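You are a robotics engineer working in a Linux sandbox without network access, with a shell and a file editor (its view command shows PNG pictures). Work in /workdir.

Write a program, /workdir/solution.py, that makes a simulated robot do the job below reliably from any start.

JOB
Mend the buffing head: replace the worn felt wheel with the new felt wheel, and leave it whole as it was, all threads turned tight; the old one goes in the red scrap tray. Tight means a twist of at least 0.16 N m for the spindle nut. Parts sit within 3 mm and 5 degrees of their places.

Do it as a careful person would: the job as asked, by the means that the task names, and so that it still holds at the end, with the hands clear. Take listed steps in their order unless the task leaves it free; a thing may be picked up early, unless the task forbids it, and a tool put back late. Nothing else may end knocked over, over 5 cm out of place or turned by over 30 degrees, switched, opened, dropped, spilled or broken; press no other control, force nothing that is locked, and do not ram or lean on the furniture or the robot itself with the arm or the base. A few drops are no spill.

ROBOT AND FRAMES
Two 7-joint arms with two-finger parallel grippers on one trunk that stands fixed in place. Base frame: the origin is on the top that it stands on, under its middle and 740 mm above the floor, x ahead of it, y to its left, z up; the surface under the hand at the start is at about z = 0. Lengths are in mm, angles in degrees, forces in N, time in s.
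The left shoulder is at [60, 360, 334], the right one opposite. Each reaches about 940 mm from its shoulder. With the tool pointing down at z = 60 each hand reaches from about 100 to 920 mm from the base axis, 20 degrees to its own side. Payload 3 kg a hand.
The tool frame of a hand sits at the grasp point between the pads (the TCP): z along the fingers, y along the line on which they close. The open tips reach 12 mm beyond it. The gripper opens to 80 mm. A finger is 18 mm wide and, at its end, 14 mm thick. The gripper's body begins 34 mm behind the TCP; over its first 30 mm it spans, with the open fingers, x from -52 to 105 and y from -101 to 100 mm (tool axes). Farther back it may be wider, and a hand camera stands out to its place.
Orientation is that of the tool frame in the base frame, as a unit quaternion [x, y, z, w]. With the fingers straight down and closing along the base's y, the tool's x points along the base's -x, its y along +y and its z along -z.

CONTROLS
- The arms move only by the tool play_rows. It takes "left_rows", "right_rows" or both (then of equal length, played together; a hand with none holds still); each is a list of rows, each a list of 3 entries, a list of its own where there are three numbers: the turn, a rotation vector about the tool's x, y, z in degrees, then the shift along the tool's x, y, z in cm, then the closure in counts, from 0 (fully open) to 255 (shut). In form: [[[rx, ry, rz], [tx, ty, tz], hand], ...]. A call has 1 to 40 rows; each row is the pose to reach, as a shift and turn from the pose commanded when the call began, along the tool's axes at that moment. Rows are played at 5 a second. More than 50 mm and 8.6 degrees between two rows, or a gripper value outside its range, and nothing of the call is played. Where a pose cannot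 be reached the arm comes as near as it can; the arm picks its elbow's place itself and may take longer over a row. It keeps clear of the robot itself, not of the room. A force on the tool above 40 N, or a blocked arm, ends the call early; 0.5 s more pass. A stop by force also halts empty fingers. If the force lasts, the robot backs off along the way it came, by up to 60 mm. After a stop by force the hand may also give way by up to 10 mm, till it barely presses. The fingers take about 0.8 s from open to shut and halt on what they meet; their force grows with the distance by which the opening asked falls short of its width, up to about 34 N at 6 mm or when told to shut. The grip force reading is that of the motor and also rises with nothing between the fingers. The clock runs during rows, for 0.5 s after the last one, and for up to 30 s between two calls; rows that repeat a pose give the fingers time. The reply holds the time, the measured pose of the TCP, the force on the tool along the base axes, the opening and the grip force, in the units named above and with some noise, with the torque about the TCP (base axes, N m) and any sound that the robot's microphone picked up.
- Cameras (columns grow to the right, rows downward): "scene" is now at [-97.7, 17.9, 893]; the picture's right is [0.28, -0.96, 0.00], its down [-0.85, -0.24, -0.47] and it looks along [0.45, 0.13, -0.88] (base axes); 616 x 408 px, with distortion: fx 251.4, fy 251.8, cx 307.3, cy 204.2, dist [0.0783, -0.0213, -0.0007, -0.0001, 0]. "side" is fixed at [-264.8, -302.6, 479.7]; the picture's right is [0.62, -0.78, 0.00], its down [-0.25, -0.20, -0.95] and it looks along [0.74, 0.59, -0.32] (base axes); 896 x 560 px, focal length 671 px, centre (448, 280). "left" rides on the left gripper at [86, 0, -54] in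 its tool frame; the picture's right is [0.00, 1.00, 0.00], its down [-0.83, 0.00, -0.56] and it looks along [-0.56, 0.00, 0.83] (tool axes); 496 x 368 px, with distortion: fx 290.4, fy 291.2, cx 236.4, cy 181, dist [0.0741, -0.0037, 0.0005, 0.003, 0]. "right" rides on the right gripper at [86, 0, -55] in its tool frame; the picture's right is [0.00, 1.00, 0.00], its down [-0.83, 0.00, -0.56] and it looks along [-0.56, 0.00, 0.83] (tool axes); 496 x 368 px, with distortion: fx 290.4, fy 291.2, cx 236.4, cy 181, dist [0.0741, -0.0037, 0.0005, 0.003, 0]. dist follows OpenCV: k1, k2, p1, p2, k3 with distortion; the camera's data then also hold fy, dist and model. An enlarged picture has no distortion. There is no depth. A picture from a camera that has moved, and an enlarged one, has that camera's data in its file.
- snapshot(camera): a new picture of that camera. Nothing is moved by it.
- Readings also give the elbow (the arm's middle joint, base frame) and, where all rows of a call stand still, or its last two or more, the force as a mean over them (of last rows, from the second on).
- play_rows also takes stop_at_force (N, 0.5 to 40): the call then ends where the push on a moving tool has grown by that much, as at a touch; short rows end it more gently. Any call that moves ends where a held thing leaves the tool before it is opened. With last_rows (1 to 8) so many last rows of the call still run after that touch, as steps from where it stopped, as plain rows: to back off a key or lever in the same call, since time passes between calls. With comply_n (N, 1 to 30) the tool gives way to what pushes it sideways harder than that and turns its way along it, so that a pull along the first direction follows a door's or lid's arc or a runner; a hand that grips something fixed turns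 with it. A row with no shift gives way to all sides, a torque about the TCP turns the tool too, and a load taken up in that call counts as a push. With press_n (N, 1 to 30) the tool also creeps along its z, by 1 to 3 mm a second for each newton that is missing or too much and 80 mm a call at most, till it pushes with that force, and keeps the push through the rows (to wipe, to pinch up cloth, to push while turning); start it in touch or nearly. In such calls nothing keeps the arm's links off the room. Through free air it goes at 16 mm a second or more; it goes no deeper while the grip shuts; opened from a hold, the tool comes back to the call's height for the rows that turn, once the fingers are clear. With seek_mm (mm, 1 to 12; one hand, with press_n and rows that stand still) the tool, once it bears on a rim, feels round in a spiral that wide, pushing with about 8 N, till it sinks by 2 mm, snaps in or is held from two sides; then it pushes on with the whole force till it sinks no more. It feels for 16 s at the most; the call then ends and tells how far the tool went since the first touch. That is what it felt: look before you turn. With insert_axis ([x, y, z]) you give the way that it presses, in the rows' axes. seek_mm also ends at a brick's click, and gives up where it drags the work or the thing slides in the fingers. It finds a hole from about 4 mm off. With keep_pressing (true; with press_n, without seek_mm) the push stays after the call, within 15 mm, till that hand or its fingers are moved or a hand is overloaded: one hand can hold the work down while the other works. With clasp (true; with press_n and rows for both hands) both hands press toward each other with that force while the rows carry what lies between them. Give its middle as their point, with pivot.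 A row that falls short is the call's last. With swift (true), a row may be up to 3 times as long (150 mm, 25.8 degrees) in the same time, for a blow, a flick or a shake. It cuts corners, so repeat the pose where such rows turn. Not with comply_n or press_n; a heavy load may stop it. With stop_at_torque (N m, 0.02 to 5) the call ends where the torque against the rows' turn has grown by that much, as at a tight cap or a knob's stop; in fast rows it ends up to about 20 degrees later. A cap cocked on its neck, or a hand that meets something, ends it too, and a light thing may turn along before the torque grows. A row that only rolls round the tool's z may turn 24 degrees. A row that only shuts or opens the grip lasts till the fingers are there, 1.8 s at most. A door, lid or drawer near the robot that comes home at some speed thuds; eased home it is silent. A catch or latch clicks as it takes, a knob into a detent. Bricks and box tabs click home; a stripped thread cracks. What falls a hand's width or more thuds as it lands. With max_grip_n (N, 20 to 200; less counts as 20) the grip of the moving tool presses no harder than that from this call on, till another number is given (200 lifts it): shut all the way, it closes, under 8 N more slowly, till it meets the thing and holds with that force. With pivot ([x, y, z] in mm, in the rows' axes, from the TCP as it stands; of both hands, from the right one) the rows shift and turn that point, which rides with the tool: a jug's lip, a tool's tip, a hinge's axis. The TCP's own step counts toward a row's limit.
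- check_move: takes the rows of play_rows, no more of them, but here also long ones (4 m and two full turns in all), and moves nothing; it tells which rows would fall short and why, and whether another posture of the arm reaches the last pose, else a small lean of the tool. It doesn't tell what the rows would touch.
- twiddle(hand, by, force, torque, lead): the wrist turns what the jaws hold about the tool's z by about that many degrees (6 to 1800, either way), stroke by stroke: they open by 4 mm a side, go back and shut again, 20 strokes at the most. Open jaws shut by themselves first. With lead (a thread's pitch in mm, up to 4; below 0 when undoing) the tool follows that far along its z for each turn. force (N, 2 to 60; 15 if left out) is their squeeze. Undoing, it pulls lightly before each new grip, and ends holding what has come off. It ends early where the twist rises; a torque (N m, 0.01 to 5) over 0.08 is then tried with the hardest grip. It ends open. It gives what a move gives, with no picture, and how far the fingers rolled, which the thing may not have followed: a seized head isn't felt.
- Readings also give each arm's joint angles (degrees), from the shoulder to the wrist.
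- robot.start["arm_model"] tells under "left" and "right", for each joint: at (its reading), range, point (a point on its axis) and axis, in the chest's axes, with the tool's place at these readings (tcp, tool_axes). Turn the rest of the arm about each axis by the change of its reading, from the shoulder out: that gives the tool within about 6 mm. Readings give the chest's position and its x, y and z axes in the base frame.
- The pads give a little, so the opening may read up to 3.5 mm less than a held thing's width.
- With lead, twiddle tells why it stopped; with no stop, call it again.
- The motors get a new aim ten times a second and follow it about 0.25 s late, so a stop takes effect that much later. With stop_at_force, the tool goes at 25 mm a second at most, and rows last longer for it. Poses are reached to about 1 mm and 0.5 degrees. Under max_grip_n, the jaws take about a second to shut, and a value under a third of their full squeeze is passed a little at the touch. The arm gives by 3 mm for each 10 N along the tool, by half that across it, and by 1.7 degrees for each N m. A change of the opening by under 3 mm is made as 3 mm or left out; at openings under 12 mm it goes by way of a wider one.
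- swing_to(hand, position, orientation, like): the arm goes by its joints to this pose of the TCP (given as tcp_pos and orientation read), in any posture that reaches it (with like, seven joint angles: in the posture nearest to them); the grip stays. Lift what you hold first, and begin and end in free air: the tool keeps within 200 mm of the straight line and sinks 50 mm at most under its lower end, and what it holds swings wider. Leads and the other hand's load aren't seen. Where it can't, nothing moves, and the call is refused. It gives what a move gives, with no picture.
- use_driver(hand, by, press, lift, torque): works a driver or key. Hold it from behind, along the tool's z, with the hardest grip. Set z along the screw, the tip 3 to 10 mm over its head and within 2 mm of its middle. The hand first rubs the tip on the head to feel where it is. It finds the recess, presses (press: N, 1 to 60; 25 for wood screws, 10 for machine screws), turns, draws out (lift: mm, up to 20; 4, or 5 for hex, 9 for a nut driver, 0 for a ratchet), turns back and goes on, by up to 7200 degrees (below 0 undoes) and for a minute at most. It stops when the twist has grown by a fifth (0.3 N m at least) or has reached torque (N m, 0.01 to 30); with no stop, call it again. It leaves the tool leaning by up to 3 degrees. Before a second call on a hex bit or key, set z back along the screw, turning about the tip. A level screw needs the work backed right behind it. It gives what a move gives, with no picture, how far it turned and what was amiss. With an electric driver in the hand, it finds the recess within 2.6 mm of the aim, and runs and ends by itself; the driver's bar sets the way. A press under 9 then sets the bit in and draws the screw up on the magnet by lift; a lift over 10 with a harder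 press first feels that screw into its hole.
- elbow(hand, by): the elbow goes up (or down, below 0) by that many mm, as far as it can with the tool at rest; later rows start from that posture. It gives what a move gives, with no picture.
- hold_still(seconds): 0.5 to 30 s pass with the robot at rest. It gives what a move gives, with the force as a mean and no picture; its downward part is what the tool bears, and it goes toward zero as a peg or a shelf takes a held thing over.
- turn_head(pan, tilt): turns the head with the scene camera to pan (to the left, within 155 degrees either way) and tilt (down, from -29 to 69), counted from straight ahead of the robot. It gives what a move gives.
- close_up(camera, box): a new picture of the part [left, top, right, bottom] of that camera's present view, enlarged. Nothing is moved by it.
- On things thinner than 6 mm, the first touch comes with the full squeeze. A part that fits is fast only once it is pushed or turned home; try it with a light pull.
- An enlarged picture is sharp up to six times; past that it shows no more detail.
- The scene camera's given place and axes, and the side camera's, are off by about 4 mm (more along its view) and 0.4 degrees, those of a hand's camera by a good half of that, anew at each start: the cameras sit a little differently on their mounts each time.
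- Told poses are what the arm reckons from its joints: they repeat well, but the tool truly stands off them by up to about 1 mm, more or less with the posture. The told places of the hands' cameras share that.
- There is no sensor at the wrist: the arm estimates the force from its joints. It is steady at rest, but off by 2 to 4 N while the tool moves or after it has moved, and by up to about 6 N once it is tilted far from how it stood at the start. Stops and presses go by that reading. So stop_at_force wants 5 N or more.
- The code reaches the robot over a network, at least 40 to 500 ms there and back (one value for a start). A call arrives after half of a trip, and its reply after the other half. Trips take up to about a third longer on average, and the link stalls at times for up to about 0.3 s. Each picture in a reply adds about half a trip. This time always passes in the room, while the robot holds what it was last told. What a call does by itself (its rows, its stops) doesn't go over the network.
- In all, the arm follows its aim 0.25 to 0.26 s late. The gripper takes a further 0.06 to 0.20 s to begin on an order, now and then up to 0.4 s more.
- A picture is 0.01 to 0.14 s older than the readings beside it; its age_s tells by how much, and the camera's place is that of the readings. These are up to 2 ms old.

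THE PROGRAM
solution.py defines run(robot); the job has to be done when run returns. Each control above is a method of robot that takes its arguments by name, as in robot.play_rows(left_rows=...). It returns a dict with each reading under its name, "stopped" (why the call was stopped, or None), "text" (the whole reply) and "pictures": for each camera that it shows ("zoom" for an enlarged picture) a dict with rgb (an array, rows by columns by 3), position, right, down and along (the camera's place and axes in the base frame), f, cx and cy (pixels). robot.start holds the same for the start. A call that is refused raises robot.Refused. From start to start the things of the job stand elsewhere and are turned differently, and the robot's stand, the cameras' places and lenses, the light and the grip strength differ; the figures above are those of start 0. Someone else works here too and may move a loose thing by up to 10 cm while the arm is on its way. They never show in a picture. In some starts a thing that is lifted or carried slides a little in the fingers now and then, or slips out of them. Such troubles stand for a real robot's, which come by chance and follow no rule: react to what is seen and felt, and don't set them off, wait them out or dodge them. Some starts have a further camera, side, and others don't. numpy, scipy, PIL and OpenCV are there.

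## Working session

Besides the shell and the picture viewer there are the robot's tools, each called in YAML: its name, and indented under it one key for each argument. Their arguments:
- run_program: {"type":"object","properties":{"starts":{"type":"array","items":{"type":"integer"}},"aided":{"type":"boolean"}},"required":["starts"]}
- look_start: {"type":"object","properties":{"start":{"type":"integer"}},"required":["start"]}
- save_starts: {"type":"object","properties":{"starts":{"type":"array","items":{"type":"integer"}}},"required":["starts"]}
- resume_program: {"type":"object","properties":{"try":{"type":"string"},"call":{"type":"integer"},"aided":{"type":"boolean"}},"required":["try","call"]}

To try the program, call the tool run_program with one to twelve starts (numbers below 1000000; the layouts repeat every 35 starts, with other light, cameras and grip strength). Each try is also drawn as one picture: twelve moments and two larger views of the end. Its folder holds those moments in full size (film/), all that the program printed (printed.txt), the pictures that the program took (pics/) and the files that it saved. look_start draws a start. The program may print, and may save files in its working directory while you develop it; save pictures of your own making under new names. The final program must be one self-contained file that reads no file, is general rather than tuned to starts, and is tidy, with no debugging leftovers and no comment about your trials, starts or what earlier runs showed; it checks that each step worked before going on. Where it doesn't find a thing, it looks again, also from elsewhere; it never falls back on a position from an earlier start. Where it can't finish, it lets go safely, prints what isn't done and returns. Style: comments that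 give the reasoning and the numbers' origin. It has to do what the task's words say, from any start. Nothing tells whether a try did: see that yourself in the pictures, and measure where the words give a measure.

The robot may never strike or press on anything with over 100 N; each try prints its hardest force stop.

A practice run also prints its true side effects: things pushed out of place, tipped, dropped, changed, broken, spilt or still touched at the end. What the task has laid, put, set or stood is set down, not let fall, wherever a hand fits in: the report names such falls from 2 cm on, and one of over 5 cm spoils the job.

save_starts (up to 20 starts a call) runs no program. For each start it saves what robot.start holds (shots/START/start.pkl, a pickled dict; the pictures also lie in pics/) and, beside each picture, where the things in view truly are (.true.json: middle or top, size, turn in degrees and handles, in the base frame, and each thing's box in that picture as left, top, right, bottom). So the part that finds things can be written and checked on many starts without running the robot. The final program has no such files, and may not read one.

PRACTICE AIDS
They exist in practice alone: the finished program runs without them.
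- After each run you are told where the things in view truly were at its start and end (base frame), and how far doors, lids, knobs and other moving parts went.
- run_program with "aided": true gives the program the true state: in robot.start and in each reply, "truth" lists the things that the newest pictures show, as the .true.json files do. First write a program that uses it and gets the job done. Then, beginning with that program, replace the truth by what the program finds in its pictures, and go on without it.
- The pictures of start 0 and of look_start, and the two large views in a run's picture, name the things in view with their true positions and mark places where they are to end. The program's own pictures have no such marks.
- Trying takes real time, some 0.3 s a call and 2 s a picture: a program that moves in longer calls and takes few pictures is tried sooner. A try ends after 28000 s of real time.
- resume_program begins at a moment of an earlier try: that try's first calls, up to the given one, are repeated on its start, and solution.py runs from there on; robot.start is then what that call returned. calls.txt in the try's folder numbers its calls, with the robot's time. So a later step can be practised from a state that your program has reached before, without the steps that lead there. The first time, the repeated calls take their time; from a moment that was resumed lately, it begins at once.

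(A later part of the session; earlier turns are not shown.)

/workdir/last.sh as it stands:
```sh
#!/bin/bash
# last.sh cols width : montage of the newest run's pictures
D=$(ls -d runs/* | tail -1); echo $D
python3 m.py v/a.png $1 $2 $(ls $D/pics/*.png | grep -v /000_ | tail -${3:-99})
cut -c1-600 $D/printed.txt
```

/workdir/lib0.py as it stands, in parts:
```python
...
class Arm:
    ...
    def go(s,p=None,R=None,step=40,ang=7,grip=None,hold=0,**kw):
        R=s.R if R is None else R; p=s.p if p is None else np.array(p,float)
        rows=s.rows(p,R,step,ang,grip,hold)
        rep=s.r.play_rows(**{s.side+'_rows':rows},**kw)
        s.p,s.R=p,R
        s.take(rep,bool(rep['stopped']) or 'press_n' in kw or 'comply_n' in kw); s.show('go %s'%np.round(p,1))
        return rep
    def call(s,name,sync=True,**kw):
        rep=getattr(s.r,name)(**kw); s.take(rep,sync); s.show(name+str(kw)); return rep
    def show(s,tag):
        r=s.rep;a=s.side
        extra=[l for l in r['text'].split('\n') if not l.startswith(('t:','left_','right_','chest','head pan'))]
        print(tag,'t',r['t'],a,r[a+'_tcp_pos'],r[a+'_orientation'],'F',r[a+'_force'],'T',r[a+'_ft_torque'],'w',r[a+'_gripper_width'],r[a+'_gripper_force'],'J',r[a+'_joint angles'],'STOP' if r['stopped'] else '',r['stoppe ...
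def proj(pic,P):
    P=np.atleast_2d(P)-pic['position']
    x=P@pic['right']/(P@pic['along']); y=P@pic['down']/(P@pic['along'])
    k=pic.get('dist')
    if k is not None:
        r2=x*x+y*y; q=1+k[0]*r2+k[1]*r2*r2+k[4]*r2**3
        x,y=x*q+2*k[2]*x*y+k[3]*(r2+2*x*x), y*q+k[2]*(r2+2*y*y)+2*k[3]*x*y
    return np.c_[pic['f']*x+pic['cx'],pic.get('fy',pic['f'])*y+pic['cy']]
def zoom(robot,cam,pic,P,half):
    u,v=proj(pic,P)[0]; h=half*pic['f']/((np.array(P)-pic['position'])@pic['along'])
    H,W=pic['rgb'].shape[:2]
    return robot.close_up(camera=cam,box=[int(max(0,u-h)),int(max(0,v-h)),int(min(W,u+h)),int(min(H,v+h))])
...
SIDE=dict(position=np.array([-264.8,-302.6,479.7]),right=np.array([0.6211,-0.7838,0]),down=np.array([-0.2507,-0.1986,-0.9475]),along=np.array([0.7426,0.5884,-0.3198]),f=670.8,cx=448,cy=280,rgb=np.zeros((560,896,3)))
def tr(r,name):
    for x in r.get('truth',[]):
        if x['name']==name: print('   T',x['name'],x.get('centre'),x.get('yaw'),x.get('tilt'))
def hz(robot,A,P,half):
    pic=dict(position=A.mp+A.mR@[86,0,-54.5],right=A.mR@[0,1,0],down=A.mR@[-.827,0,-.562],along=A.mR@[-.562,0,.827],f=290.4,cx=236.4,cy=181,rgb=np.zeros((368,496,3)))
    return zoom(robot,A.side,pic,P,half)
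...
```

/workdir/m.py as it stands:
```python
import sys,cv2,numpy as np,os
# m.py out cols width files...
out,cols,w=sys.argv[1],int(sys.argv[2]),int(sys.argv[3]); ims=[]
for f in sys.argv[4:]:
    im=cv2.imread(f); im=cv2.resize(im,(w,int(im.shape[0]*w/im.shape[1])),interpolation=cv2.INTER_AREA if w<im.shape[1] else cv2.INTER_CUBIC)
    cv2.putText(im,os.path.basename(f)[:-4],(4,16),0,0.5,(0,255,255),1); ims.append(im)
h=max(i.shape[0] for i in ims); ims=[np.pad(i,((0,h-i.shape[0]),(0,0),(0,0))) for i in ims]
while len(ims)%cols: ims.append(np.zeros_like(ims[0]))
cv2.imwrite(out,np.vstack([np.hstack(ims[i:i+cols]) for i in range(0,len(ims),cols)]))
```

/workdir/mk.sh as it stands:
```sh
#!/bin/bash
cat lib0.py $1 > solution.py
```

```bash
cd /workdir; ./last.sh 4 480 | cut -c1-260
```

```text
runs/007_start0
swing [365. 210. 240.] t 200.1 right [343.6, 212.0, 188.4] [0.866, -0.5, -0.008, 0.0] F [2.0, 0.8, -0.1] T [-0.06, 0.27, -0.02] w 31.2 30.3 J [49.0, 25.7, 15.8, 106.3, -7.8, 49.1, -51.6] STOP stopped (right hand): the force on the tool passed its limit at 47 N
go [365. 210. 230.] t 202.4 right [365.6, 209.7, 229.5] [-0.5, 0.866, 0.001, -0.002] F [0.4, -0.8, -1.3] T [-0.01, 0.06, 0.03] w 30.8 28.5 J [55.3, 23.0, 7.2, 102.8, -3.2, 54.6, 3.8]   ["right joints allow a turn about the tool's z of: [120.0, -240.0]", 'stops
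go [420. -60. 230.] t 204.4 right [419.6, -60.6, 228.8] [-0.501, 0.865, 0.001, -0.002] F [1.3, 1.3, -0.5] T [-0.12, 0.13, -0.09] w 30.8 28.5 J [39.8, -4.9, 0.0, 141.1, 0.2, 44.0, -20.5]   ["right joints allow a turn about the tool's z of: [140.0, -190.0]", 'st
   T spindle nut [419.0, -61.0, 221.0] 88.0 43
go [420. -60.  25.] t 206.3 right [419.4, -60.8, 24.2] [-0.5, 0.866, 0.001, 0.0] F [0.5, 0.9, 1.1] T [-0.04, 0.01, -0.13] w 30.8 28.5 J [41.6, 25.2, -1.4, 141.2, 2.8, 13.7, -22.3]   ["right joints allow a turn about the tool's z of: [180.0, -230.0]", 'stops so
go [420. -60.  13.] t 207.4 right [419.3, -60.8, 23.9] [-0.5, 0.866, 0.001, 0.0] F [1.7, 0.2, 2.3] T [-0.02, 0.19, -0.11] w 30.8 28.0 J [41.6, 25.2, -1.3, 141.2, 2.7, 13.7, -22.3] STOP stopped in row 2 (right hand): the force on the tool changed by as much as 
go [419.3 -60.8  23.9] t 208.9 right [419.3, -60.8, 23.9] [-0.5, 0.866, 0.001, 0.0] F [2.3, 0.6, 0.9] T [-0.01, 0.18, -0.11] w 55.0 0.1 J [41.6, 25.2, -1.3, 141.2, 2.7, 13.7, -22.3]   ["right joints allow a turn about the tool's z of: [180.0, -230.0]", 'stops 
go [420. -60.  70.] t 209.9 right [420.1, -59.5, 69.8] [-0.5, 0.866, 0.001, 0.0] F [0.9, 1.2, -1.5] T [0.01, -0.01, -0.16] w 55.0 0.0 J [41.9, 17.6, -1.8, 142.7, 1.8, 19.7, -21.5]   ["right joints allow a turn about the tool's z of: [180.0, -230.0]", 'stops so
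   T spindle nut [416.0, -66.0, 8.0] 94.0 0
go [420. -60. 230.] t 211.4 right [419.7, -59.5, 230.0] [-0.5, 0.866, 0.001, 0.0] F [2.5, -0.1, -2.9] T [0.04, 0.24, -0.12] w 55.0 0.0 J [41.3, -5.0, -1.4, 141.0, -0.1, 43.9, -20.1]   ["right joints allow a turn about the tool's z of: [140.0, -190.0]", 'stops 
go [365. 210. 230.] t 213.4 right [365.7, 210.9, 229.3] [-0.499, 0.866, -0.001, -0.001] F [1.3, 1.0, 0.4] T [-0.12, -0.04, -0.08] w 59.7 0.0 J [56.0, 23.2, 6.5, 102.4, -3.2, 54.7, 3.9]   ["right joints allow a turn about the tool's z of: [120.0, -240.0]", 'sto
go [365.  210.  165.5] t 214.8 right [365.2, 210.7, 165.0] [-0.5, 0.866, 0.001, 0.0] F [2.7, 0.0, 0.3] T [0.03, 0.25, 0.0] w 59.7 0.0 J [55.9, 28.3, 6.5, 104.8, -4.1, 47.0, 4.4]   ["right joints allow a turn about the tool's z of: [140.0, -240.0]", 'stops so f
go [365.  210.  165.5] t 216.5 right [365.1, 210.7, 165.1] [-0.5, 0.866, 0.001, 0.0] F [2.7, -0.5, 0.8] T [0.08, 0.24, -0.01] w 39.0 33.9 J [55.9, 28.3, 6.5, 104.8, -4.1, 47.0, 4.4]   ["right joints allow a turn about the tool's z of: [140.0, -240.0]", 'stops 
go [365.  210.  215.5] t 218.5 right [365.5, 210.9, 215.3] [-0.5, 0.866, 0.001, 0.0] F [1.2, 0.8, 0.2] T [-0.05, -0.06, -0.14] w 39.0 34.0 J [55.4, 24.1, 7.1, 103.3, -3.5, 52.7, 4.1]   ["right joints allow a turn about the tool's z of: [120.0, -240.0]", 'stops
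go [365. 210. 230.] t 219.3 right [365.5, 210.7, 229.1] [-0.5, 0.866, 0.001, 0.0] F [4.1, 0.1, -0.8] T [0.04, 0.36, -0.06] w 39.0 34.1 J [55.3, 23.1, 7.3, 102.7, -3.4, 54.4, 4.0]   ["right joints allow a turn about the tool's z of: [120.0, -240.0]", 'stops so 
go [330. -70. 230.] t 222.2 right [330.9, -68.4, 230.6] [-0.5, 0.866, 0.001, 0.0] F [1.1, 0.6, -0.2] T [-0.08, 0.07, -0.16] w 39.0 34.0 J [47.4, -17.0, -0.3, 153.7, 0.0, 43.3, -12.9]   ["right joints allow a turn about the tool's z of: [140.0, -240.0]", 'stops
   T clamping flange [330.0, -69.0, 222.0] -90.0 0
go [330.  -70.   23.5] t 224.1 right [330.1, -69.0, 24.0] [-0.499, 0.866, 0.001, 0.0] F [0.6, 0.3, 1.0] T [-0.06, 0.02, -0.12] w 39.0 33.8 J [46.5, 19.8, 0.4, 153.9, -0.6, 6.3, -12.4]   ["right joints allow a turn about the tool's z of: [180.0, -250.0]", 'stop
go [330.  -70.   11.5] t 225.9 right [330.5, -68.4, 13.2] [-0.5, 0.866, 0.001, -0.001] F [2.9, 1.6, 0.9] T [-0.07, 0.22, 0.02] w 39.0 34.2 J [46.5, 22.1, 0.4, 153.1, -0.7, 4.8, -12.4] STOP stopped in row 5 (right hand): the force on the tool changed by as much
go [330.5 -68.4  13.2] t 228.3 right [330.1, -69.7, 13.1] [-0.5, 0.866, 0.001, 0.0] F [1.2, 0.7, -1.0] T [0.03, 0.1, -0.03] w 60.1 0.1 J [46.4, 22.0, 0.4, 153.3, -0.7, 4.6, -12.5]   ["right joints allow a turn about the tool's z of: [180.0, -250.0]", 'stops so
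go [330. -70.  70.] t 229.2 right [328.9, -71.2, 69.5] [-0.5, 0.866, 0.001, 0.0] F [2.1, 0.9, 0.5] T [-0.16, 0.14, -0.1] w 60.1 0.0 J [45.6, 10.1, 1.2, 156.4, -0.5, 13.4, -12.6]   ["right joints allow a turn about the tool's z of: [180.0, -240.0]", 'stops so f
   T clamping flange [330.0, -69.0, 5.0] -90.0 0
go [330. -70. 230.] t 230.7 right [328.6, -70.8, 229.7] [-0.499, 0.866, 0.002, 0.001] F [2.7, 1.8, -0.7] T [-0.02, 0.3, -0.08] w 60.1 0.0 J [44.7, -17.6, 2.5, 154.4, 1.3, 43.1, -13.8]   ["right joints allow a turn about the tool's z of: [140.0, -240.0]", 'stop
go [365. 210. 230.] t 232.9 right [364.9, 208.8, 229.4] [-0.5, 0.866, 0.0, -0.001] F [0.9, 0.4, -0.1] T [-0.01, 0.01, 0.0] w 78.0 0.0 J [54.5, 22.9, 8.2, 103.0, -3.9, 54.5, 4.3]   ["right joints allow a turn about the tool's z of: [120.0, -240.0]", 'stops so f
go [365. 210. 149.] t 234.6 right [365.1, 209.1, 148.3] [-0.5, 0.866, 0.001, 0.0] F [0.7, 1.3, 0.3] T [-0.02, -0.06, 0.02] w 78.0 0.0 J [54.6, 29.8, 7.8, 105.4, -5.4, 45.1, 5.2]   ["right joints allow a turn about the tool's z of: [140.0, -240.0]", 'stops so f
go [365. 210. 149.] t 236.2 right [365.1, 209.1, 148.4] [-0.5, 0.866, 0.001, 0.0] F [0.8, 1.4, 0.3] T [-0.04, -0.03, 0.01] w 57.3 34.1 J [54.6, 29.8, 7.8, 105.4, -5.4, 45.1, 5.2]   ["right joints allow a turn about the tool's z of: [140.0, -240.0]", 'stops so 
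go [365. 210. 199.] t 238.2 right [365.1, 209.4, 198.2] [-0.5, 0.866, 0.001, 0.0] F [1.9, 2.0, -0.6] T [-0.19, 0.09, -0.13] w 57.3 33.7 J [54.0, 25.4, 8.6, 104.3, -4.6, 50.6, 4.8]   ["right joints allow a turn about the tool's z of: [120.0, -240.0]", 'stops so
go [365. 210. 230.] t 239.0 right [364.9, 209.1, 229.4] [-0.5, 0.866, 0.001, 0.0] F [1.7, 0.6, 0.6] T [-0.05, 0.15, -0.11] w 57.3 34.0 J [53.7, 22.8, 9.0, 103.2, -4.2, 54.2, 4.5]   ["right joints allow a turn about the tool's z of: [120.0, -240.0]", 'stops so 
go [230. -60. 230.] t 241.3 right [228.9, -61.3, 229.2] [-0.5, 0.866, 0.0, 0.001] F [2.0, 0.0, -0.5] T [0.06, 0.19, -0.02] w 57.3 33.9 J [54.2, -27.7, 7.0, 163.0, 4.7, 44.5, -2.9]   ["right joints allow a turn about the tool's z of: [160.0, -250.0]", 'stops so
   T cotton mop [229.0, -61.0, 224.0] -90.0 0
go [230. -60.  25.] t 243.2 right [230.3, -60.6, 24.2] [-0.5, 0.866, 0.001, 0.0] F [0.3, -0.8, 0.5] T [0.12, -0.09, -0.08] w 57.3 34.0 J [56.3, 16.5, 0.9, 162.6, -12.3, 0.9, 9.5]   ["right joints allow a turn about the tool's z of: [170.0, -260.0]", 'stops so 
go [230. -60.  13.] t 244.9 right [229.1, -60.8, 14.5] [-0.5, 0.866, 0.001, 0.0] F [2.6, 0.5, 1.3] T [0.09, 0.17, -0.01] w 57.3 34.0 J [57.8, 18.8, -0.5, 162.0, -12.5, -1.0, 9.8] STOP stopped in row 4 (right hand): the force on the tool changed by as much as w
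go [229.1 -60.8  14.5] t 246.5 right [229.1, -60.8, 14.5] [-0.5, 0.866, 0.001, 0.0] F [2.5, 0.5, 1.4] T [0.1, 0.16, -0.02] w 78.4 0.1 J [57.8, 18.8, -0.5, 162.0, -12.5, -1.0, 9.8]   ["right joints allow a turn about the tool's z of: [170.0, -260.0]", 'stops so
go [230. -60.  70.] t 247.6 right [230.7, -59.8, 69.7] [-0.5, 0.866, 0.001, 0.0] F [2.9, -0.1, -1.0] T [-0.03, 0.16, -0.06] w 78.4 0.0 J [48.0, 5.3, 10.8, 165.0, -5.5, 9.7, 4.2]   ["right joints allow a turn about the tool's z of: [120.0, -260.0]", 'stops so f
   T cotton mop [230.0, -60.0, 9.0] -90.0 0
go [230. -60. 230.] t 249.1 right [230.6, -59.2, 230.1] [-0.5, 0.866, 0.002, 0.002] F [1.8, 0.3, 0.1] T [0.01, -0.12, -0.04] w 78.4 0.0 J [49.0, -27.8, 12.7, 162.6, 8.5, 44.6, -5.8]   ["right joints allow a turn about the tool's z of: [160.0, -250.0]", 'stops 
go [ 400. -250.  350.] t 251.3 right [400.0, -250.2, 350.1] [-0.5, 0.866, 0.002, 0.001] F [2.2, 0.8, 0.2] T [-0.19, 0.06, -0.13] w 78.4 0.0 J [31.8, -36.1, -12.5, 149.3, -7.7, 66.2, -35.3]   ["right joints allow a turn about the tool's z of: [200.0, -220.0]", 
swing [365. 210. 300.] t 253.2 left [364.8, 209.3, 299.7] [0.541, 0.775, 0.186, -0.268] F [2.4, 4.1, -1.2] T [-0.28, 0.36, 0.31] w 80.0 0.1 J [30.4, -13.9, 7.0, 138.3, -18.0, 88.7, -27.4]   ['stops so far: 1, the hardest at 47 N']
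go [365. 210. 290.] t 254.5 left [365.4, 211.0, 290.5] [0.545, 0.773, 0.188, -0.266] F [2.2, 3.2, -2.3] T [-0.14, 0.39, 0.25] w 49.9 0.2 J [30.3, -13.5, 6.9, 139.3, -18.4, 87.1, -27.4]   ["left joints allow a turn about the tool's z of: [180.0, -150.0]", 'stop
go [365. 210. 210.] t 255.5 left [365.2, 210.2, 209.5] [0.545, 0.772, 0.189, -0.267] F [3.2, 3.5, -1.5] T [-0.27, 0.48, 0.29] w 49.9 0.0 J [29.6, -5.3, 7.1, 143.9, -20.1, 75.4, -22.7]   ["left joints allow a turn about the tool's z of: [180.0, -140.0]", 'stops
go [365.7 208.1 135. ] t 259.5 left [366.1, 208.0, 135.5] [0.545, 0.773, 0.188, -0.266] F [1.9, 3.6, -1.6] T [-0.32, 0.35, 0.2] w 49.9 0.1 J [29.0, 5.0, 7.0, 145.1, -23.2, 64.8, -17.7]   ["left joints allow a turn about the tool's z of: [190.0, -130.0]", 'stop
go [365.7 208.1 135. ] t 260.8 left [366.0, 208.0, 135.5] [0.545, 0.773, 0.188, -0.266] F [2.1, 3.7, -1.7] T [-0.33, 0.37, 0.22] w 22.6 34.3 J [29.0, 5.0, 7.0, 145.2, -23.2, 64.7, -17.7]   ["left joints allow a turn about the tool's z of: [190.0, -130.0]", 'st
go [365.7 208.1 215. ] t 263.5 left [365.5, 209.0, 215.5] [0.545, 0.773, 0.188, -0.266] F [2.7, 3.3, -2.1] T [-0.09, 0.36, 0.16] w 22.6 34.0 J [29.2, -6.0, 7.7, 143.6, -19.8, 76.1, -23.1]   ["left joints allow a turn about the tool's z of: [180.0, -140.0]", 's
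go [350.  60. 215.] t 265.0 left [349.3, 60.2, 215.5] [0.545, 0.773, 0.188, -0.266] F [1.3, 4.3, -3.1] T [-0.19, 0.21, 0.22] w 22.6 34.1 J [36.3, 8.9, 15.5, 124.6, -13.4, 83.8, -12.1]   ["left joints allow a turn about the tool's z of: [200.0, -130.0]", 'stops
   T spacer collar [349.0, 62.0, 206.0] -88.0 2
go [350.  60.  27.] t 266.7 left [349.8, 60.2, 27.1] [0.545, 0.773, 0.188, -0.266] F [2.4, 3.3, -2.2] T [-0.25, 0.45, 0.31] w 22.6 33.5 J [39.4, 32.0, 10.8, 124.3, -20.2, 62.6, -4.4]   ["left joints allow a turn about the tool's z of: [230.0, -160.0]", 'stops 
go [350.  60.  15.] t 268.3 left [350.4, 60.1, 18.2] [0.545, 0.773, 0.188, -0.266] F [2.7, 2.2, -1.1] T [-0.11, 0.44, 0.38] w 22.6 33.8 J [39.5, 33.3, 10.6, 123.8, -20.5, 61.8, -4.1] STOP stopped in row 4 (left hand): the force on the tool changed by as much a
go [350.4  60.1  18.2] t 270.2 left [350.4, 60.1, 18.2] [0.545, 0.773, 0.188, -0.266] F [2.7, 2.4, -1.5] T [-0.1, 0.43, 0.37] w 49.5 0.0 J [39.5, 33.3, 10.6, 123.8, -20.5, 61.8, -4.1]   ["left joints allow a turn about the tool's z of: [230.0, -160.0]", 'stops
go [350.  60.  70.] t 271.2 left [349.5, 60.3, 69.6] [0.545, 0.773, 0.187, -0.265] F [2.6, 3.2, -0.9] T [-0.28, 0.4, 0.22] w 49.5 0.0 J [38.6, 25.9, 12.0, 125.9, -18.4, 66.6, -6.1]   ["left joints allow a turn about the tool's z of: [230.0, -130.0]", 'stops so
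   T spacer collar [350.0, 62.0, 8.0] -88.0 0
go [350.  60. 230.] t 272.7 left [349.1, 61.2, 230.0] [0.546, 0.773, 0.186, -0.265] F [2.0, 2.7, -1.7] T [-0.14, 0.37, 0.3] w 49.5 0.0 J [37.1, 7.3, 14.6, 124.3, -12.9, 85.4, -12.9]   ["left joints allow a turn about the tool's z of: [190.0, -130.0]", 'stops s
go [365. 210. 210.] t 274.2 left [363.6, 210.7, 209.3] [0.545, 0.773, 0.186, -0.266] F [2.1, 1.4, -2.0] T [-0.12, 0.2, 0.31] w 79.6 0.0 J [29.0, -5.7, 7.8, 144.3, -19.9, 75.0, -22.8]   ["left joints allow a turn about the tool's z of: [180.0, -140.0]", 'stops 
go [365.7 208.1 113. ] t 278.8 left [364.8, 208.5, 112.3] [0.545, 0.773, 0.188, -0.266] F [1.7, 3.7, -1.6] T [-0.25, 0.41, 0.33] w 79.6 0.1 J [28.3, 8.4, 7.4, 145.3, -24.5, 61.6, -15.9]   ["left joints allow a turn about the tool's z of: [190.0, -130.0]", 'sto
go [365.7 208.1 113. ] t 280.5 left [365.0, 208.6, 112.3] [0.545, 0.773, 0.187, -0.265] F [1.9, 3.4, -1.6] T [-0.21, 0.41, 0.31] w 54.2 33.7 J [28.2, 8.4, 7.4, 145.3, -24.5, 61.6, -15.9]   ["left joints allow a turn about the tool's z of: [190.0, -130.0]", 'st
   T worn felt wheel [365.0, 210.0, 108.0] -89.0 0
go [365.7 208.1 213. ] t 283.9 left [364.8, 208.9, 212.7] [0.545, 0.773, 0.187, -0.265] F [2.8, 2.5, -1.9] T [-0.18, 0.36, 0.29] w 54.2 33.8 J [28.5, -5.8, 8.5, 143.9, -19.7, 75.5, -23.0]   ["left joints allow a turn about the tool's z of: [180.0, -140.0]", 's
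   T worn felt wheel [364.0, 210.0, 208.0] -89.0 0
```

View /workdir/v/a.png

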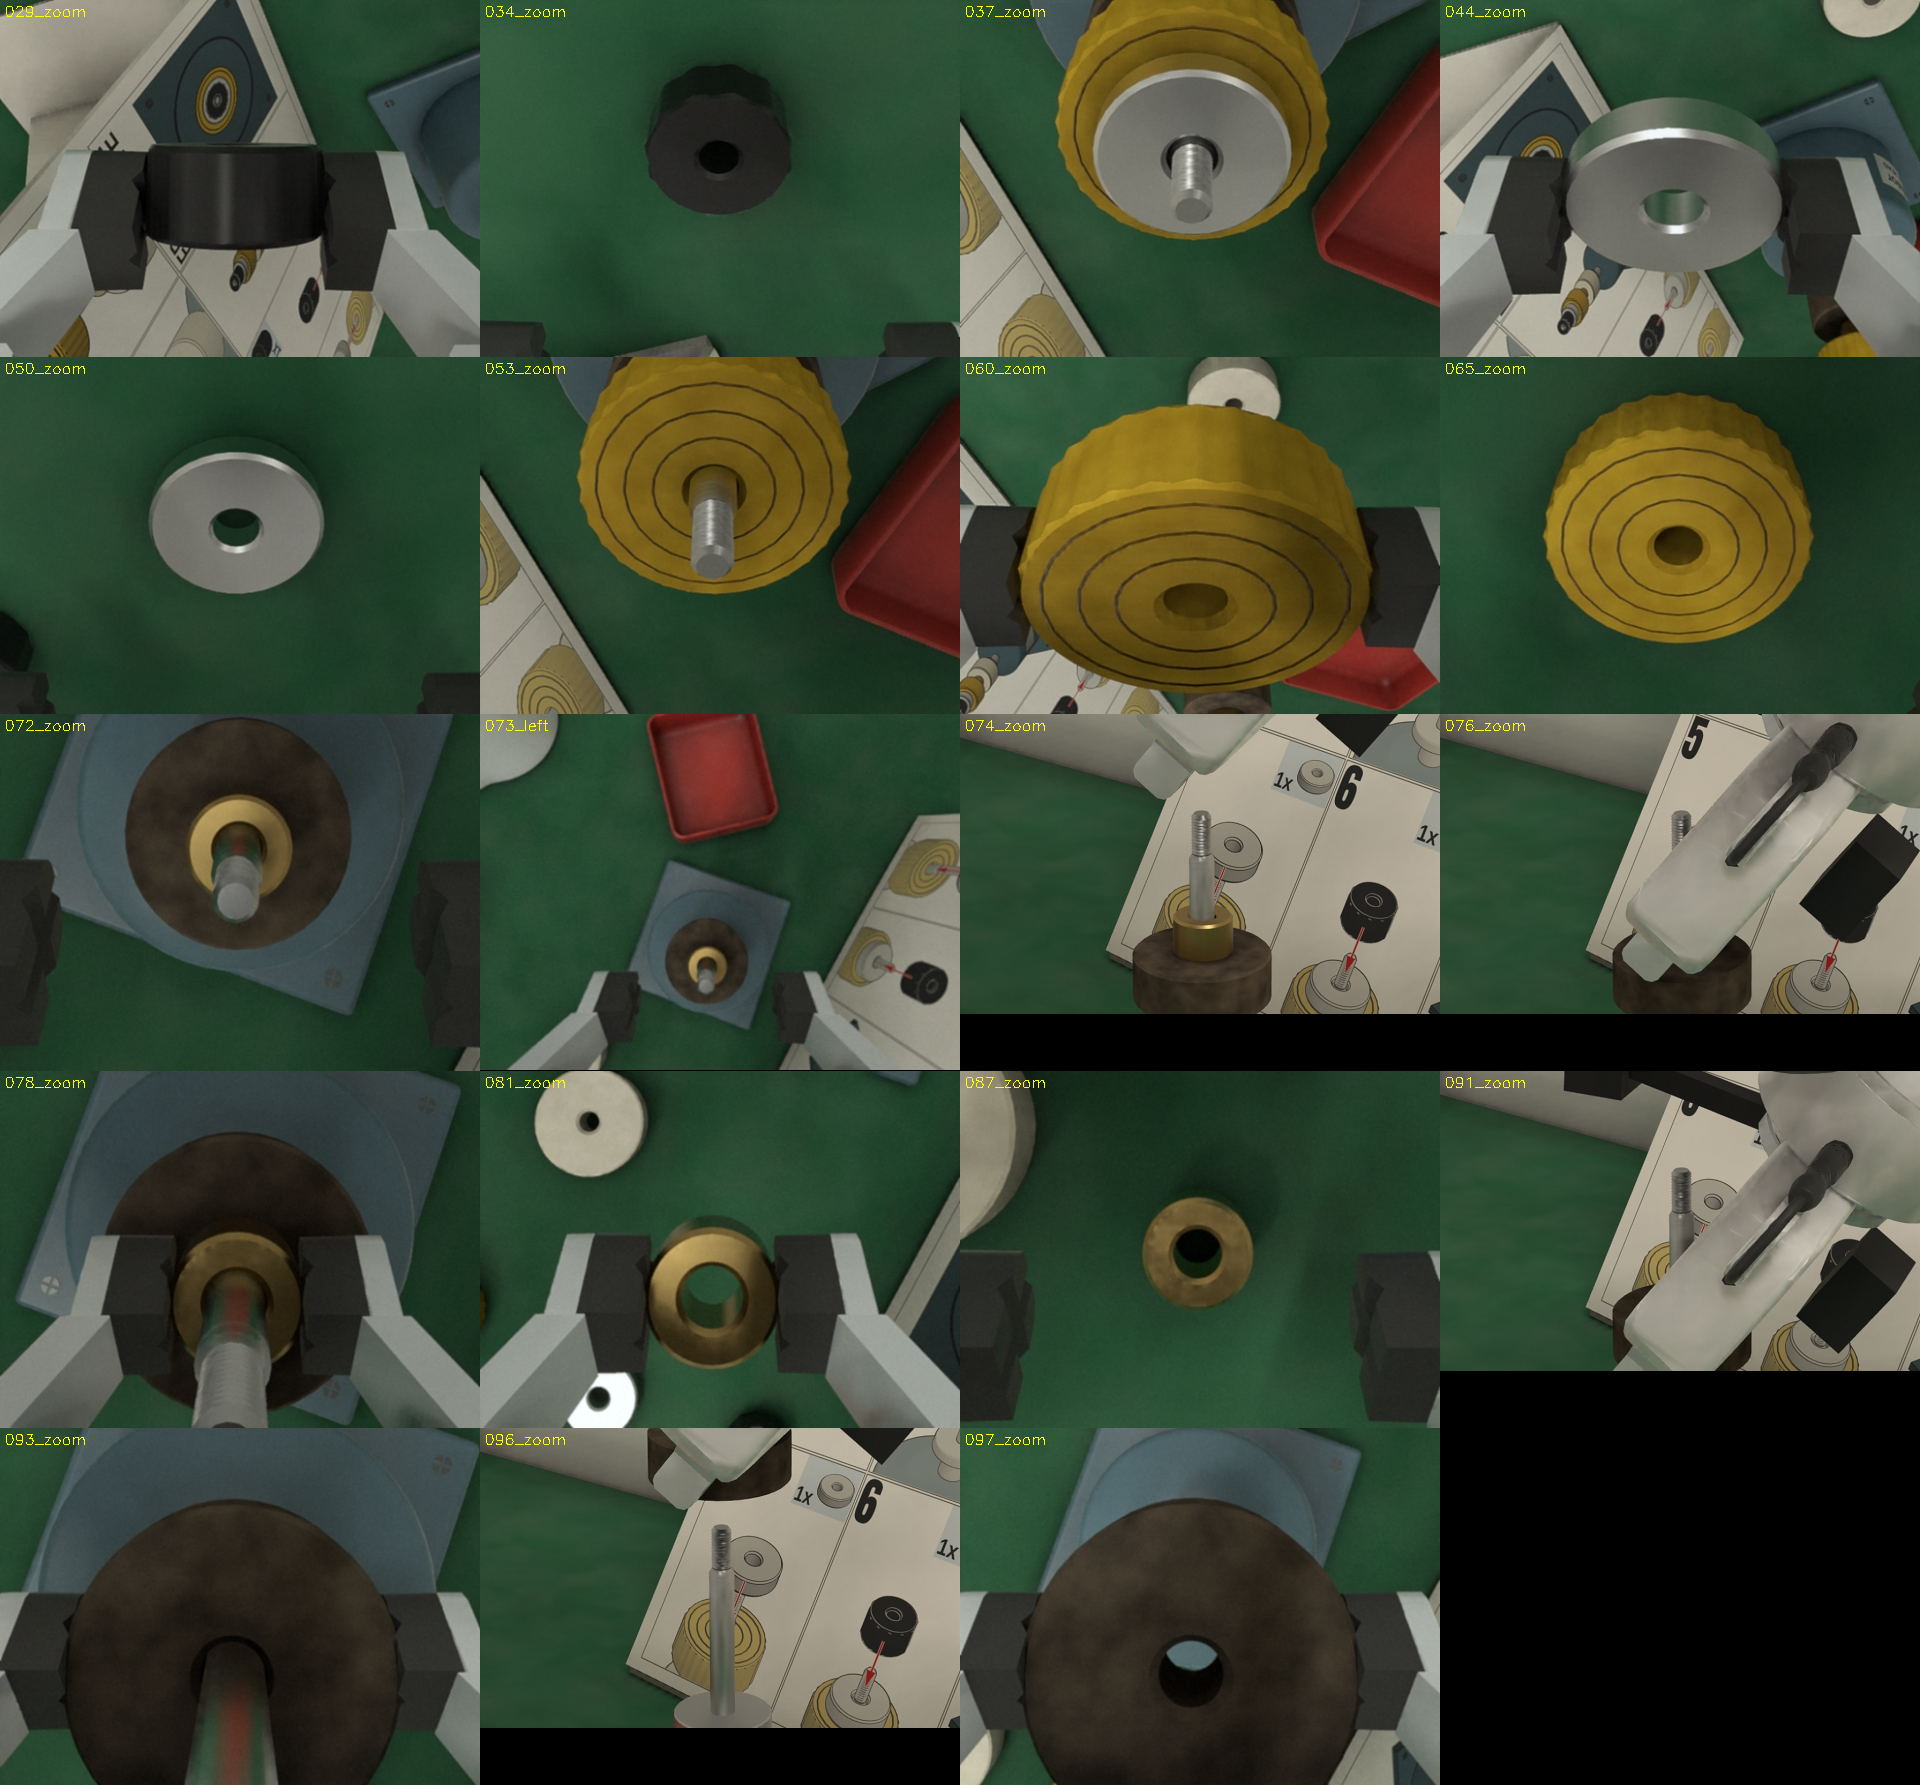

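```bash
cd /workdir; tail -2 runs/007_start0/calls.txt; python3 - <<'E'
s=open('/workdir/lib0.py').read()
a=s.index("    def show(s,tag):"); b=s.index("def proj")
s=s[:a]+'''    def show(s,tag):
        r=s.rep;a=s.side
        extra=[l[:200] for l in r['text'].split('\\n') if not l.startswith(('t:','left_','right_','chest','head pan','stops so','left joints','right joints','stopped'))]
        print(tag,'t',r['t'],r[a+'_tcp_pos'],'rot',np.round(Rot.from_matrix(s.mR@s.R.T).as_rotvec(degrees=True),1),'F',r[a+'_force'],'w',r[a+'_gripper_width'],r[a+'_gripper_force'],'STOP' if r['stopped'] else '',(r['stopped'] or '')[:70],extra or '')
    def trim(s,p,R=None,n=4,tol=0.2):
        R=s.R if R is None else R
        for k in range(n):
            e=np.array(p)-s.mp
            if np.linalg.norm(e)<tol: break
            s.go(s.p+e,hold=1)
'''+s[b:]
open('/workdir/lib0.py','w').write(s)
E
cat > e5.py <<'E'
def run(robot):
    L=Arm(robot,'left'); L.grip=255
    Z=np.array([0,0,1.]); p0=np.array([365.0,208.6,0]); T=L.R
    for off in ([0,0],[1,0],[0,-1.5],[-2,0],[0,3]):
        print('--- off',off)
        p=p0+[*off,0]
        L.go(p+200*Z,hold=1); L.trim(p+200*Z)
        d=L.p-L.mp
        L.go(p+d+114*Z,step=5,stop_at_force=8)
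        tr(zoom(robot,'side',SIDE,[365,210,150],60),'worn felt wheel')
        L.go([*L.p[:2],205],step=8)
E
./mk.sh e5.py
```

```text
83 284.0 s close_up
84 284.1 s close_up
```

resume_program:
  try: "007_start0"
  call: 82
  aided: true

```text
start 0: the program ran to its end; ended at 330 s after 40 calls; force stops 5, the hardest at 52 N; side effects: buff worn is still touched; picture: runs/008_start0/film.png
truly, at the start (base frame, mm): new felt wheel middle [278.0, 64.0, 10.0], turned 58.0 degrees; spacer collar middle [365.0, 210.0, 126.0], turned -90.0 degrees; cotton mop middle [365.0, 210.0, 143.0], turned -90.0 degrees; clamping flange middle [365.0, 210.0, 157.0], turned -90.0 degrees; spindle nut middle [365.0, 210.0, 169.0], turned -90.0 degrees; worn felt wheel middle [365.0, 210.0, 108.0], turned -90.0 degrees; red scrap tray top [309.0, 380.0, 4.0], turned -57.0 degrees; buffing head leaflet middle [586.0, 186.0, 133.0], turned -100.0 degrees
truly, at the end (base frame, mm): new felt wheel middle [278.0, 64.0, 10.0], turned 58.0 degrees; spacer collar middle [349.0, 62.0, 8.0], turned -90.0 degrees; cotton mop middle [324.0, -69.0, 9.0], turned -90.0 degrees; clamping flange middle [321.0, -67.0, 23.0], turned -90.0 degrees; spindle nut middle [414.0, -62.0, 8.0], turned 104.0 degrees; worn felt wheel middle [364.0, 213.0, 201.0], turned -90.0 degrees; red scrap tray top [309.0, 380.0, 4.0], turned -57.0 degrees; buffing head leaflet middle [586.0, 186.0, 133.0], turned -100.0 degrees; red scrap tray middle [309.0, 380.0, 15.0], turned -57.0 degrees; display cradle middle [85.0, 115.0, 11.0], turned -85.0 degrees
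   0.  -0.1] F [2.3, 2.7, -0.9] w 54.6 33.6   
go [364.4 207.7 199.4] t 304.0 [364.4, 207.3, 200.3] rot [-0.   0.  -0.1] F [2.8, 3.1, -0.7] w 54.6 33.8   
go [365.  207.5 199.1] t 305.0 [365.3, 207.4, 199.1] rot [-0.   0.  -0.1] F [2.9, 2.6, -0.9] w 54.6 33.7   
go [364.7 207.2 200. ] t 305.9 [364.7, 206.7, 200.5] rot [-0.   0.  -0.1] F [3.0, 2.4, -0.8] w 54.6 34.0   
go [365.  207.6 199.5] t 306.9 [364.8, 206.8, 200.5] rot [-0.   0.  -0.1] F [2.8, 2.5, -0.8] w 54.6 34.0   
go [365.2 207.9 113. ] t 311.1 [365.7, 208.3, 113.7] rot [-0.   0.  -0.1] F [3.0, 6.0, -0.9] w 54.6 33.9   
   T worn felt wheel [365.0, 210.0, 110.0] -90.0 0
go [365.2 207.9 205. ] t 314.1 [365.2, 207.8, 205.4] rot [-0.   0.  -0.1] F [2.0, 3.4, -2.2] w 54.6 33.8   
--- off [-2, 0]
go [363.  208.6 200. ] t 315.1 [363.3, 208.2, 200.6] rot [-0.1 -0.1 -0.1] F [2.5, 3.4, -1.8] w 54.6 33.9   
go [362.7 209.  199.4] t 316.1 [363.4, 208.3, 199.2] rot [0. 0. 0.] F [2.1, 3.1, -1.8] w 54.6 33.9   
go [362.3 209.3 200.2] t 317.1 [362.2, 209.0, 200.1] rot [0. 0. 0.] F [3.1, 2.5, -2.3] w 54.6 34.1   
go [363.1 208.9 200.1] t 318.0 [363.6, 208.2, 200.1] rot [0. 0. 0.] F [2.1, 3.0, -2.7] w 54.6 34.0   
go [362.5 209.3 200. ] t 319.0 [363.2, 209.3, 200.1] rot [0. 0. 0.] F [2.0, 2.8, -2.4] w 54.6 33.5   
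go [362.3 208.6 113.9] t 321.2 [363.9, 208.3, 172.4] rot [0. 0. 0.] F [5.8, 2.8, -1.2] w 54.6 33.1 STOP stopped in row 8 (left hand): the force on the tool changed by as much 
   T worn felt wheel [363.0, 210.0, 169.0] -90.0 0
go [363.9 208.3 205. ] t 322.9 [362.9, 208.3, 204.7] rot [-0.   0.2  0.1] F [2.5, 2.6, -2.2] w 54.6 33.9   
--- off [0, 3]
go [365.  211.6 200. ] t 323.9 [363.6, 212.3, 199.1] rot [ 0.   0.1 -0.1] F [2.0, 2.8, -2.4] w 54.6 34.2   
go [366.4 210.9 200.9] t 324.8 [365.3, 211.1, 200.4] rot [ 0.   0.1 -0.1] F [2.2, 2.7, -3.0] w 54.6 33.9   
go [366.1 211.4 200.5] t 325.8 [365.2, 211.2, 200.4] rot [ 0.   0.1 -0.1] F [2.2, 3.0, -3.2] w 54.6 34.5   
go [365.9 211.8 200.1] t 326.8 [364.8, 212.1, 199.6] rot [ 0.   0.1 -0.1] F [1.9, 2.7, -2.8] w 54.6 33.8   
go [366.1 211.3 200.5] t 327.7 [364.8, 212.0, 199.7] rot [ 0.   0.1 -0.1] F [1.7, 2.8, -2.6] w 54.6 34.1   
go [366.3 210.9 114.8] t 329.2 [365.3, 210.8, 189.3] rot [0. 0. 0.] F [4.3, 0.8, -1.1] w 54.6 34.3 STOP stopped in row 4 (left hand): the force on the tool changed by as much 
   T worn felt wheel [365.0, 212.0, 186.0] -90.0 0
go [365.3 210.8 205. ] t 330.3 [364.9, 211.5, 204.7] rot [0.1 0.1 0.1] F [2.5, 3.3, -2.3] w 54.6 34.2
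```

```bash
cd /workdir; ./last.sh 4 480 | cut -c1-260
```

```text
runs/008_start0
--- off [0, 0]
go [365.  208.6 200. ] t 278.8 [365.4, 208.4, 200.4] rot [-0.1 -0.1 -0.1] F [1.5, 3.2, -1.6] w 54.6 33.8   
go [364.6 208.8 199.6] t 279.8 [365.3, 208.4, 200.4] rot [-0.   0.  -0.1] F [1.3, 3.2, -1.3] w 54.6 33.7   
go [364.3 209.  199.2] t 280.7 [365.4, 208.6, 199.2] rot [-0.   0.  -0.1] F [1.6, 3.5, -0.9] w 54.6 33.8   
go [363.9 209.  200. ] t 281.7 [363.9, 209.2, 200.3] rot [-0.   0.  -0.1] F [1.9, 3.2, -1.1] w 54.6 33.7   
go [365.  208.4 199.7] t 282.7 [365.4, 208.7, 200.3] rot [-0.   0.  -0.1] F [1.8, 3.3, -1.9] w 54.6 34.2   
go [364.6 208.3 113.4] t 286.9 [365.0, 208.5, 114.2] rot [ 0.1 -0.1 -0. ] F [4.6, 4.4, -1.5] w 54.6 34.6   
   T worn felt wheel [365.0, 210.0, 110.0] -90.0 0
go [364.6 208.3 205. ] t 290.0 [364.8, 208.1, 205.7] rot [0. 0. 0.] F [2.4, 2.4, -1.8] w 54.6 33.8   
--- off [1, 0]
go [366.  208.6 200. ] t 290.9 [366.4, 208.3, 200.2] rot [-0.   0.  -0.1] F [1.7, 2.7, -1.4] w 54.6 34.4   
go [365.6 208.9 199.8] t 291.9 [366.4, 208.3, 200.3] rot [-0.   0.  -0.1] F [1.9, 2.9, -1.5] w 54.6 33.7   
go [365.2 209.2 199.5] t 292.9 [365.1, 209.1, 200.1] rot [-0.   0.  -0.1] F [1.2, 3.3, -1.1] w 54.6 33.8   
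go [366.1 208.7 199.4] t 293.9 [366.5, 208.3, 199.9] rot [-0.   0.  -0.1] F [1.5, 2.8, -1.4] w 54.6 33.7   
go [365.6 209.  199.5] t 294.8 [366.6, 208.3, 200.0] rot [-0.   0.  -0.1] F [1.6, 2.9, -1.3] w 54.6 33.2   
go [365.  209.3 113.5] t 299.0 [365.4, 208.9, 114.2] rot [-0.   0.  -0.1] F [2.0, 3.6, -1.1] w 54.6 34.1   
   T worn felt wheel [365.0, 210.0, 111.0] -90.0 0
go [365.  209.3 205. ] t 302.1 [365.0, 209.1, 205.6] rot [-0.   0.  -0.1] F [3.6, 3.2, -2.7] w 54.6 33.7   
--- off [0, -1.5]
go [365.  207.1 200. ] t 303.0 [365.6, 206.5, 200.6] rot [-0.   0.  -0.1] F [2.3, 2.7, -0.9] w 54.6 33.6   
go [364.4 207.7 199.4] t 304.0 [364.4, 207.3, 200.3] rot [-0.   0.  -0.1] F [2.8, 3.1, -0.7] w 54.6 33.8   
go [365.  207.5 199.1] t 305.0 [365.3, 207.4, 199.1] rot [-0.   0.  -0.1] F [2.9, 2.6, -0.9] w 54.6 33.7   
go [364.7 207.2 200. ] t 305.9 [364.7, 206.7, 200.5] rot [-0.   0.  -0.1] F [3.0, 2.4, -0.8] w 54.6 34.0   
go [365.  207.6 199.5] t 306.9 [364.8, 206.8, 200.5] rot [-0.   0.  -0.1] F [2.8, 2.5, -0.8] w 54.6 34.0   
go [365.2 207.9 113. ] t 311.1 [365.7, 208.3, 113.7] rot [-0.   0.  -0.1] F [3.0, 6.0, -0.9] w 54.6 33.9   
   T worn felt wheel [365.0, 210.0, 110.0] -90.0 0
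go [365.2 207.9 205. ] t 314.1 [365.2, 207.8, 205.4] rot [-0.   0.  -0.1] F [2.0, 3.4, -2.2] w 54.6 33.8   
--- off [-2, 0]
go [363.  208.6 200. ] t 315.1 [363.3, 208.2, 200.6] rot [-0.1 -0.1 -0.1] F [2.5, 3.4, -1.8] w 54.6 33.9   
go [362.7 209.  199.4] t 316.1 [363.4, 208.3, 199.2] rot [0. 0. 0.] F [2.1, 3.1, -1.8] w 54.6 33.9   
go [362.3 209.3 200.2] t 317.1 [362.2, 209.0, 200.1] rot [0. 0. 0.] F [3.1, 2.5, -2.3] w 54.6 34.1   
go [363.1 208.9 200.1] t 318.0 [363.6, 208.2, 200.1] rot [0. 0. 0.] F [2.1, 3.0, -2.7] w 54.6 34.0   
go [362.5 209.3 200. ] t 319.0 [363.2, 209.3, 200.1] rot [0. 0. 0.] F [2.0, 2.8, -2.4] w 54.6 33.5   
go [362.3 208.6 113.9] t 321.2 [363.9, 208.3, 172.4] rot [0. 0. 0.] F [5.8, 2.8, -1.2] w 54.6 33.1 STOP stopped in row 8 (left hand): the force on the tool changed by as much 
   T worn felt wheel [363.0, 210.0, 169.0] -90.0 0
go [363.9 208.3 205. ] t 322.9 [362.9, 208.3, 204.7] rot [-0.   0.2  0.1] F [2.5, 2.6, -2.2] w 54.6 33.9   
--- off [0, 3]
go [365.  211.6 200. ] t 323.9 [363.6, 212.3, 199.1] rot [ 0.   0.1 -0.1] F [2.0, 2.8, -2.4] w 54.6 34.2   
go [366.4 210.9 200.9] t 324.8 [365.3, 211.1, 200.4] rot [ 0.   0.1 -0.1] F [2.2, 2.7, -3.0] w 54.6 33.9   
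go [366.1 211.4 200.5] t 325.8 [365.2, 211.2, 200.4] rot [ 0.   0.1 -0.1] F [2.2, 3.0, -3.2] w 54.6 34.5   
go [365.9 211.8 200.1] t 326.8 [364.8, 212.1, 199.6] rot [ 0.   0.1 -0.1] F [1.9, 2.7, -2.8] w 54.6 33.8   
go [366.1 211.3 200.5] t 327.7 [364.8, 212.0, 199.7] rot [ 0.   0.1 -0.1] F [1.7, 2.8, -2.6] w 54.6 34.1   
go [366.3 210.9 114.8] t 329.2 [365.3, 210.8, 189.3] rot [0. 0. 0.] F [4.3, 0.8, -1.1] w 54.6 34.3 STOP stopped in row 4 (left hand): the force on the tool changed by as much 
   T worn felt wheel [365.0, 212.0, 186.0] -90.0 0
go [365.3 210.8 205. ] t 330.3 [364.9, 211.5, 204.7] rot [0.1 0.1 0.1] F [2.5, 3.3, -2.3] w 54.6 34.2   
```

```bash
cd /workdir; cat > e6.py <<'E'
def run(robot):
    R=Arm(robot,'right'); R.grip=255
    S=np.array([365,210,0.]); Z=np.array([0,0,1.])
    R.go(S+225*Z)
    for k in range(2): R.go(R=R.R@Rot.from_euler('z',80,degrees=True).as_matrix(),ang=8)
    print(R.rep['right_joint angles'])
    R.go(S+200*Z,hold=1); tr(hz(robot,R,R.p,30),'spindle nut')
    R.go(S+180*Z,step=2,stop_at_force=6)
    tr(zoom(robot,'side',SIDE,[365,210,180],50),'spindle nut')
    for k in range(6):
        r=R.call('twiddle',hand='right',by=1800,force=30,lead=1.25,torque=0.25)
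        print(r['right_joint angles'],r['right_ft_torque'])
        tr(zoom(robot,'side',SIDE,[365,210,180],50),'spindle nut')
        if r['stopped']: print(r['text']); break
E
./mk.sh e6.py
```

```text
(no output)
```

resume_program:
  try: "005_start0"
  call: 18
  aided: true

```text
start 0: the program ran to its end; ended at 373 s after 13 calls; force stops 0; side effects: none; picture: runs/009_start0/film.png
truly, at the start (base frame, mm): new felt wheel middle [278.0, 64.0, 10.0], turned 58.0 degrees; spacer collar middle [365.0, 210.0, 126.0], turned -90.0 degrees; cotton mop middle [365.0, 210.0, 143.0], turned -90.0 degrees; clamping flange middle [365.0, 210.0, 157.0], turned -90.0 degrees; spindle nut middle [365.0, 210.0, 169.0], turned -90.0 degrees; worn felt wheel middle [365.0, 210.0, 108.0], turned -90.0 degrees; red scrap tray top [309.0, 380.0, 4.0], turned -57.0 degrees; buffing head leaflet middle [586.0, 186.0, 133.0], turned -100.0 degrees
truly, at the end (base frame, mm): new felt wheel middle [278.0, 64.0, 10.0], turned 58.0 degrees; spacer collar middle [365.0, 210.0, 126.0], turned -90.0 degrees; cotton mop middle [365.0, 210.0, 143.0], turned -90.0 degrees; clamping flange middle [365.0, 210.0, 157.0], turned -90.0 degrees; spindle nut middle [365.0, 210.0, 169.0], turned 159.0 degrees; worn felt wheel middle [365.0, 210.0, 108.0], turned -90.0 degrees; red scrap tray top [309.0, 380.0, 4.0], turned -57.0 degrees; buffing head leaflet middle [586.0, 186.0, 133.0], turned -100.0 degrees; red scrap tray middle [309.0, 380.0, 15.0], turned -57.0 degrees; display cradle middle [85.0, 115.0, 11.0], turned -85.0 degrees
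65. 210. 225.] t 199.4 [365.3, 210.9, 226.0] rot [-0.1 -0.   0.5] F [2.2, 1.4, -1.2] w 31.2 29.9   
go [365. 210. 225.] t 202.2 [365.0, 210.3, 225.8] rot [0.2 0.  0.5] F [1.6, 0.8, -0.6] w 31.2 30.4   
[32.0, 26.8, 33.6, 103.0, -17.2, 54.9, -48.4]
go [365. 210. 200.] t 203.1 [364.7, 210.4, 200.3] rot [ 0.3 -0.   0.1] F [1.6, -0.2, -0.1] w 31.2 30.4   
   T spindle nut [365.0, 210.0, 193.0] 152.0 1
go [365. 210. 180.] t 205.8 [365.0, 210.3, 184.3] rot [0. 0. 0.] F [2.4, 1.3, 2.5] w 31.2 29.7 STOP stopped in row 10 (right hand): the force on the tool changed by as mu 
   T spindle nut [365.0, 210.0, 177.0] 152.0 0
twiddle{'hand': 'right', 'by': 1800, 'force': 30, 'lead': 1.25, 'torque': 0.25} t 271.6 [365.2, 209.6, 180.9] rot [0. 0. 0.] F [2.4, 0.1, 0.1] w 48.4 0.1   ['fingers rolled: 1060.0', 'strokes: 7']
[57.4, 26.6, 5.0, 104.9, -4.2, 48.4, 104.4] [0.11, 0.11, -0.01]
   T spindle nut [365.0, 210.0, 173.0] 173.0 0
twiddle{'hand': 'right', 'by': 1800, 'force': 30, 'lead': 1.25, 'torque': 0.25} t 337.5 [364.7, 209.8, 177.5] rot [0. 0. 0.] F [1.4, 1.4, 1.0] w 48.0 0.0   ['fingers rolled: 900.0', 'strokes: 6']
[57.3, 26.9, 5.1, 105.0, -4.0, 47.9, 104.6] [-0.09, 0.18, -0.08]
   T spindle nut [365.0, 210.0, 170.0] -6.0 0
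twiddle{'hand': 'right', 'by': 1800, 'force': 30, 'lead': 1.25, 'torque': 0.25} t 373.0 [364.9, 210.0, 177.0] rot [0. 0. 0.] F [1.6, 1.1, 0.1] w 48.4 0.1 STOP the twist at the wrist rose to the torque asked for ['fingers rolled: 184.0', 'strokes: 4']
[33.9, 30.9, 31.2, 104.2, -20.7, 50.3, -40.9] [-0.09, 0.22, -0.12]
   T spindle nut [365.0, 210.0, 169.0] 159.0 0
t: 373.0
left_tcp_pos: [399.6, 520.0, 450.0]
left_orientation: [0.0, 1.0, 0.0, 0.0]
left_force: [1.0, 0.2, 0.3]
left_mean force: [0.89, 0.27, 0.21]
left_ft_torque: [-0.02, 0.05, 0.05]
left_gripper_width: 80.0
left_gripper_force: 0.0
left_joint angles: [-10.9, -34.2, -11.1, 133.4, -6.3, 80.3, -19.1]
left_elbow: [-51.8, 355.0, 641.0]
right_tcp_pos: [364.9, 210.0, 177.0]
right_orientation: [0.847, -0.532, 0.003, -0.002]
right_force: [1.6, 1.1, 0.1]
right_mean force: [1.54, 1.17, 0.0]
right_ft_torque: [-0.09, 0.22, -0.12]
right_gripper_width: 48.4
right_gripper_force: 0.1
right_joint angles: [33.9, 30.9, 31.2, 104.2, -20.7, 50.3, -40.9]
right_elbow: [221.0, -199.8, 569.0]
chest position: [-0.1, -0.0, 334.0]
chest axes: [[1.0, 0.0, 0.0], [0.0, 1.0, 0.0], [0.0, 0.0, 1.0]]
head pan, tilt: [16.1, 62.1]
fingers rolled: 184.0
strokes: 4
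stopped: the twist at the wrist rose to the torque asked for
```

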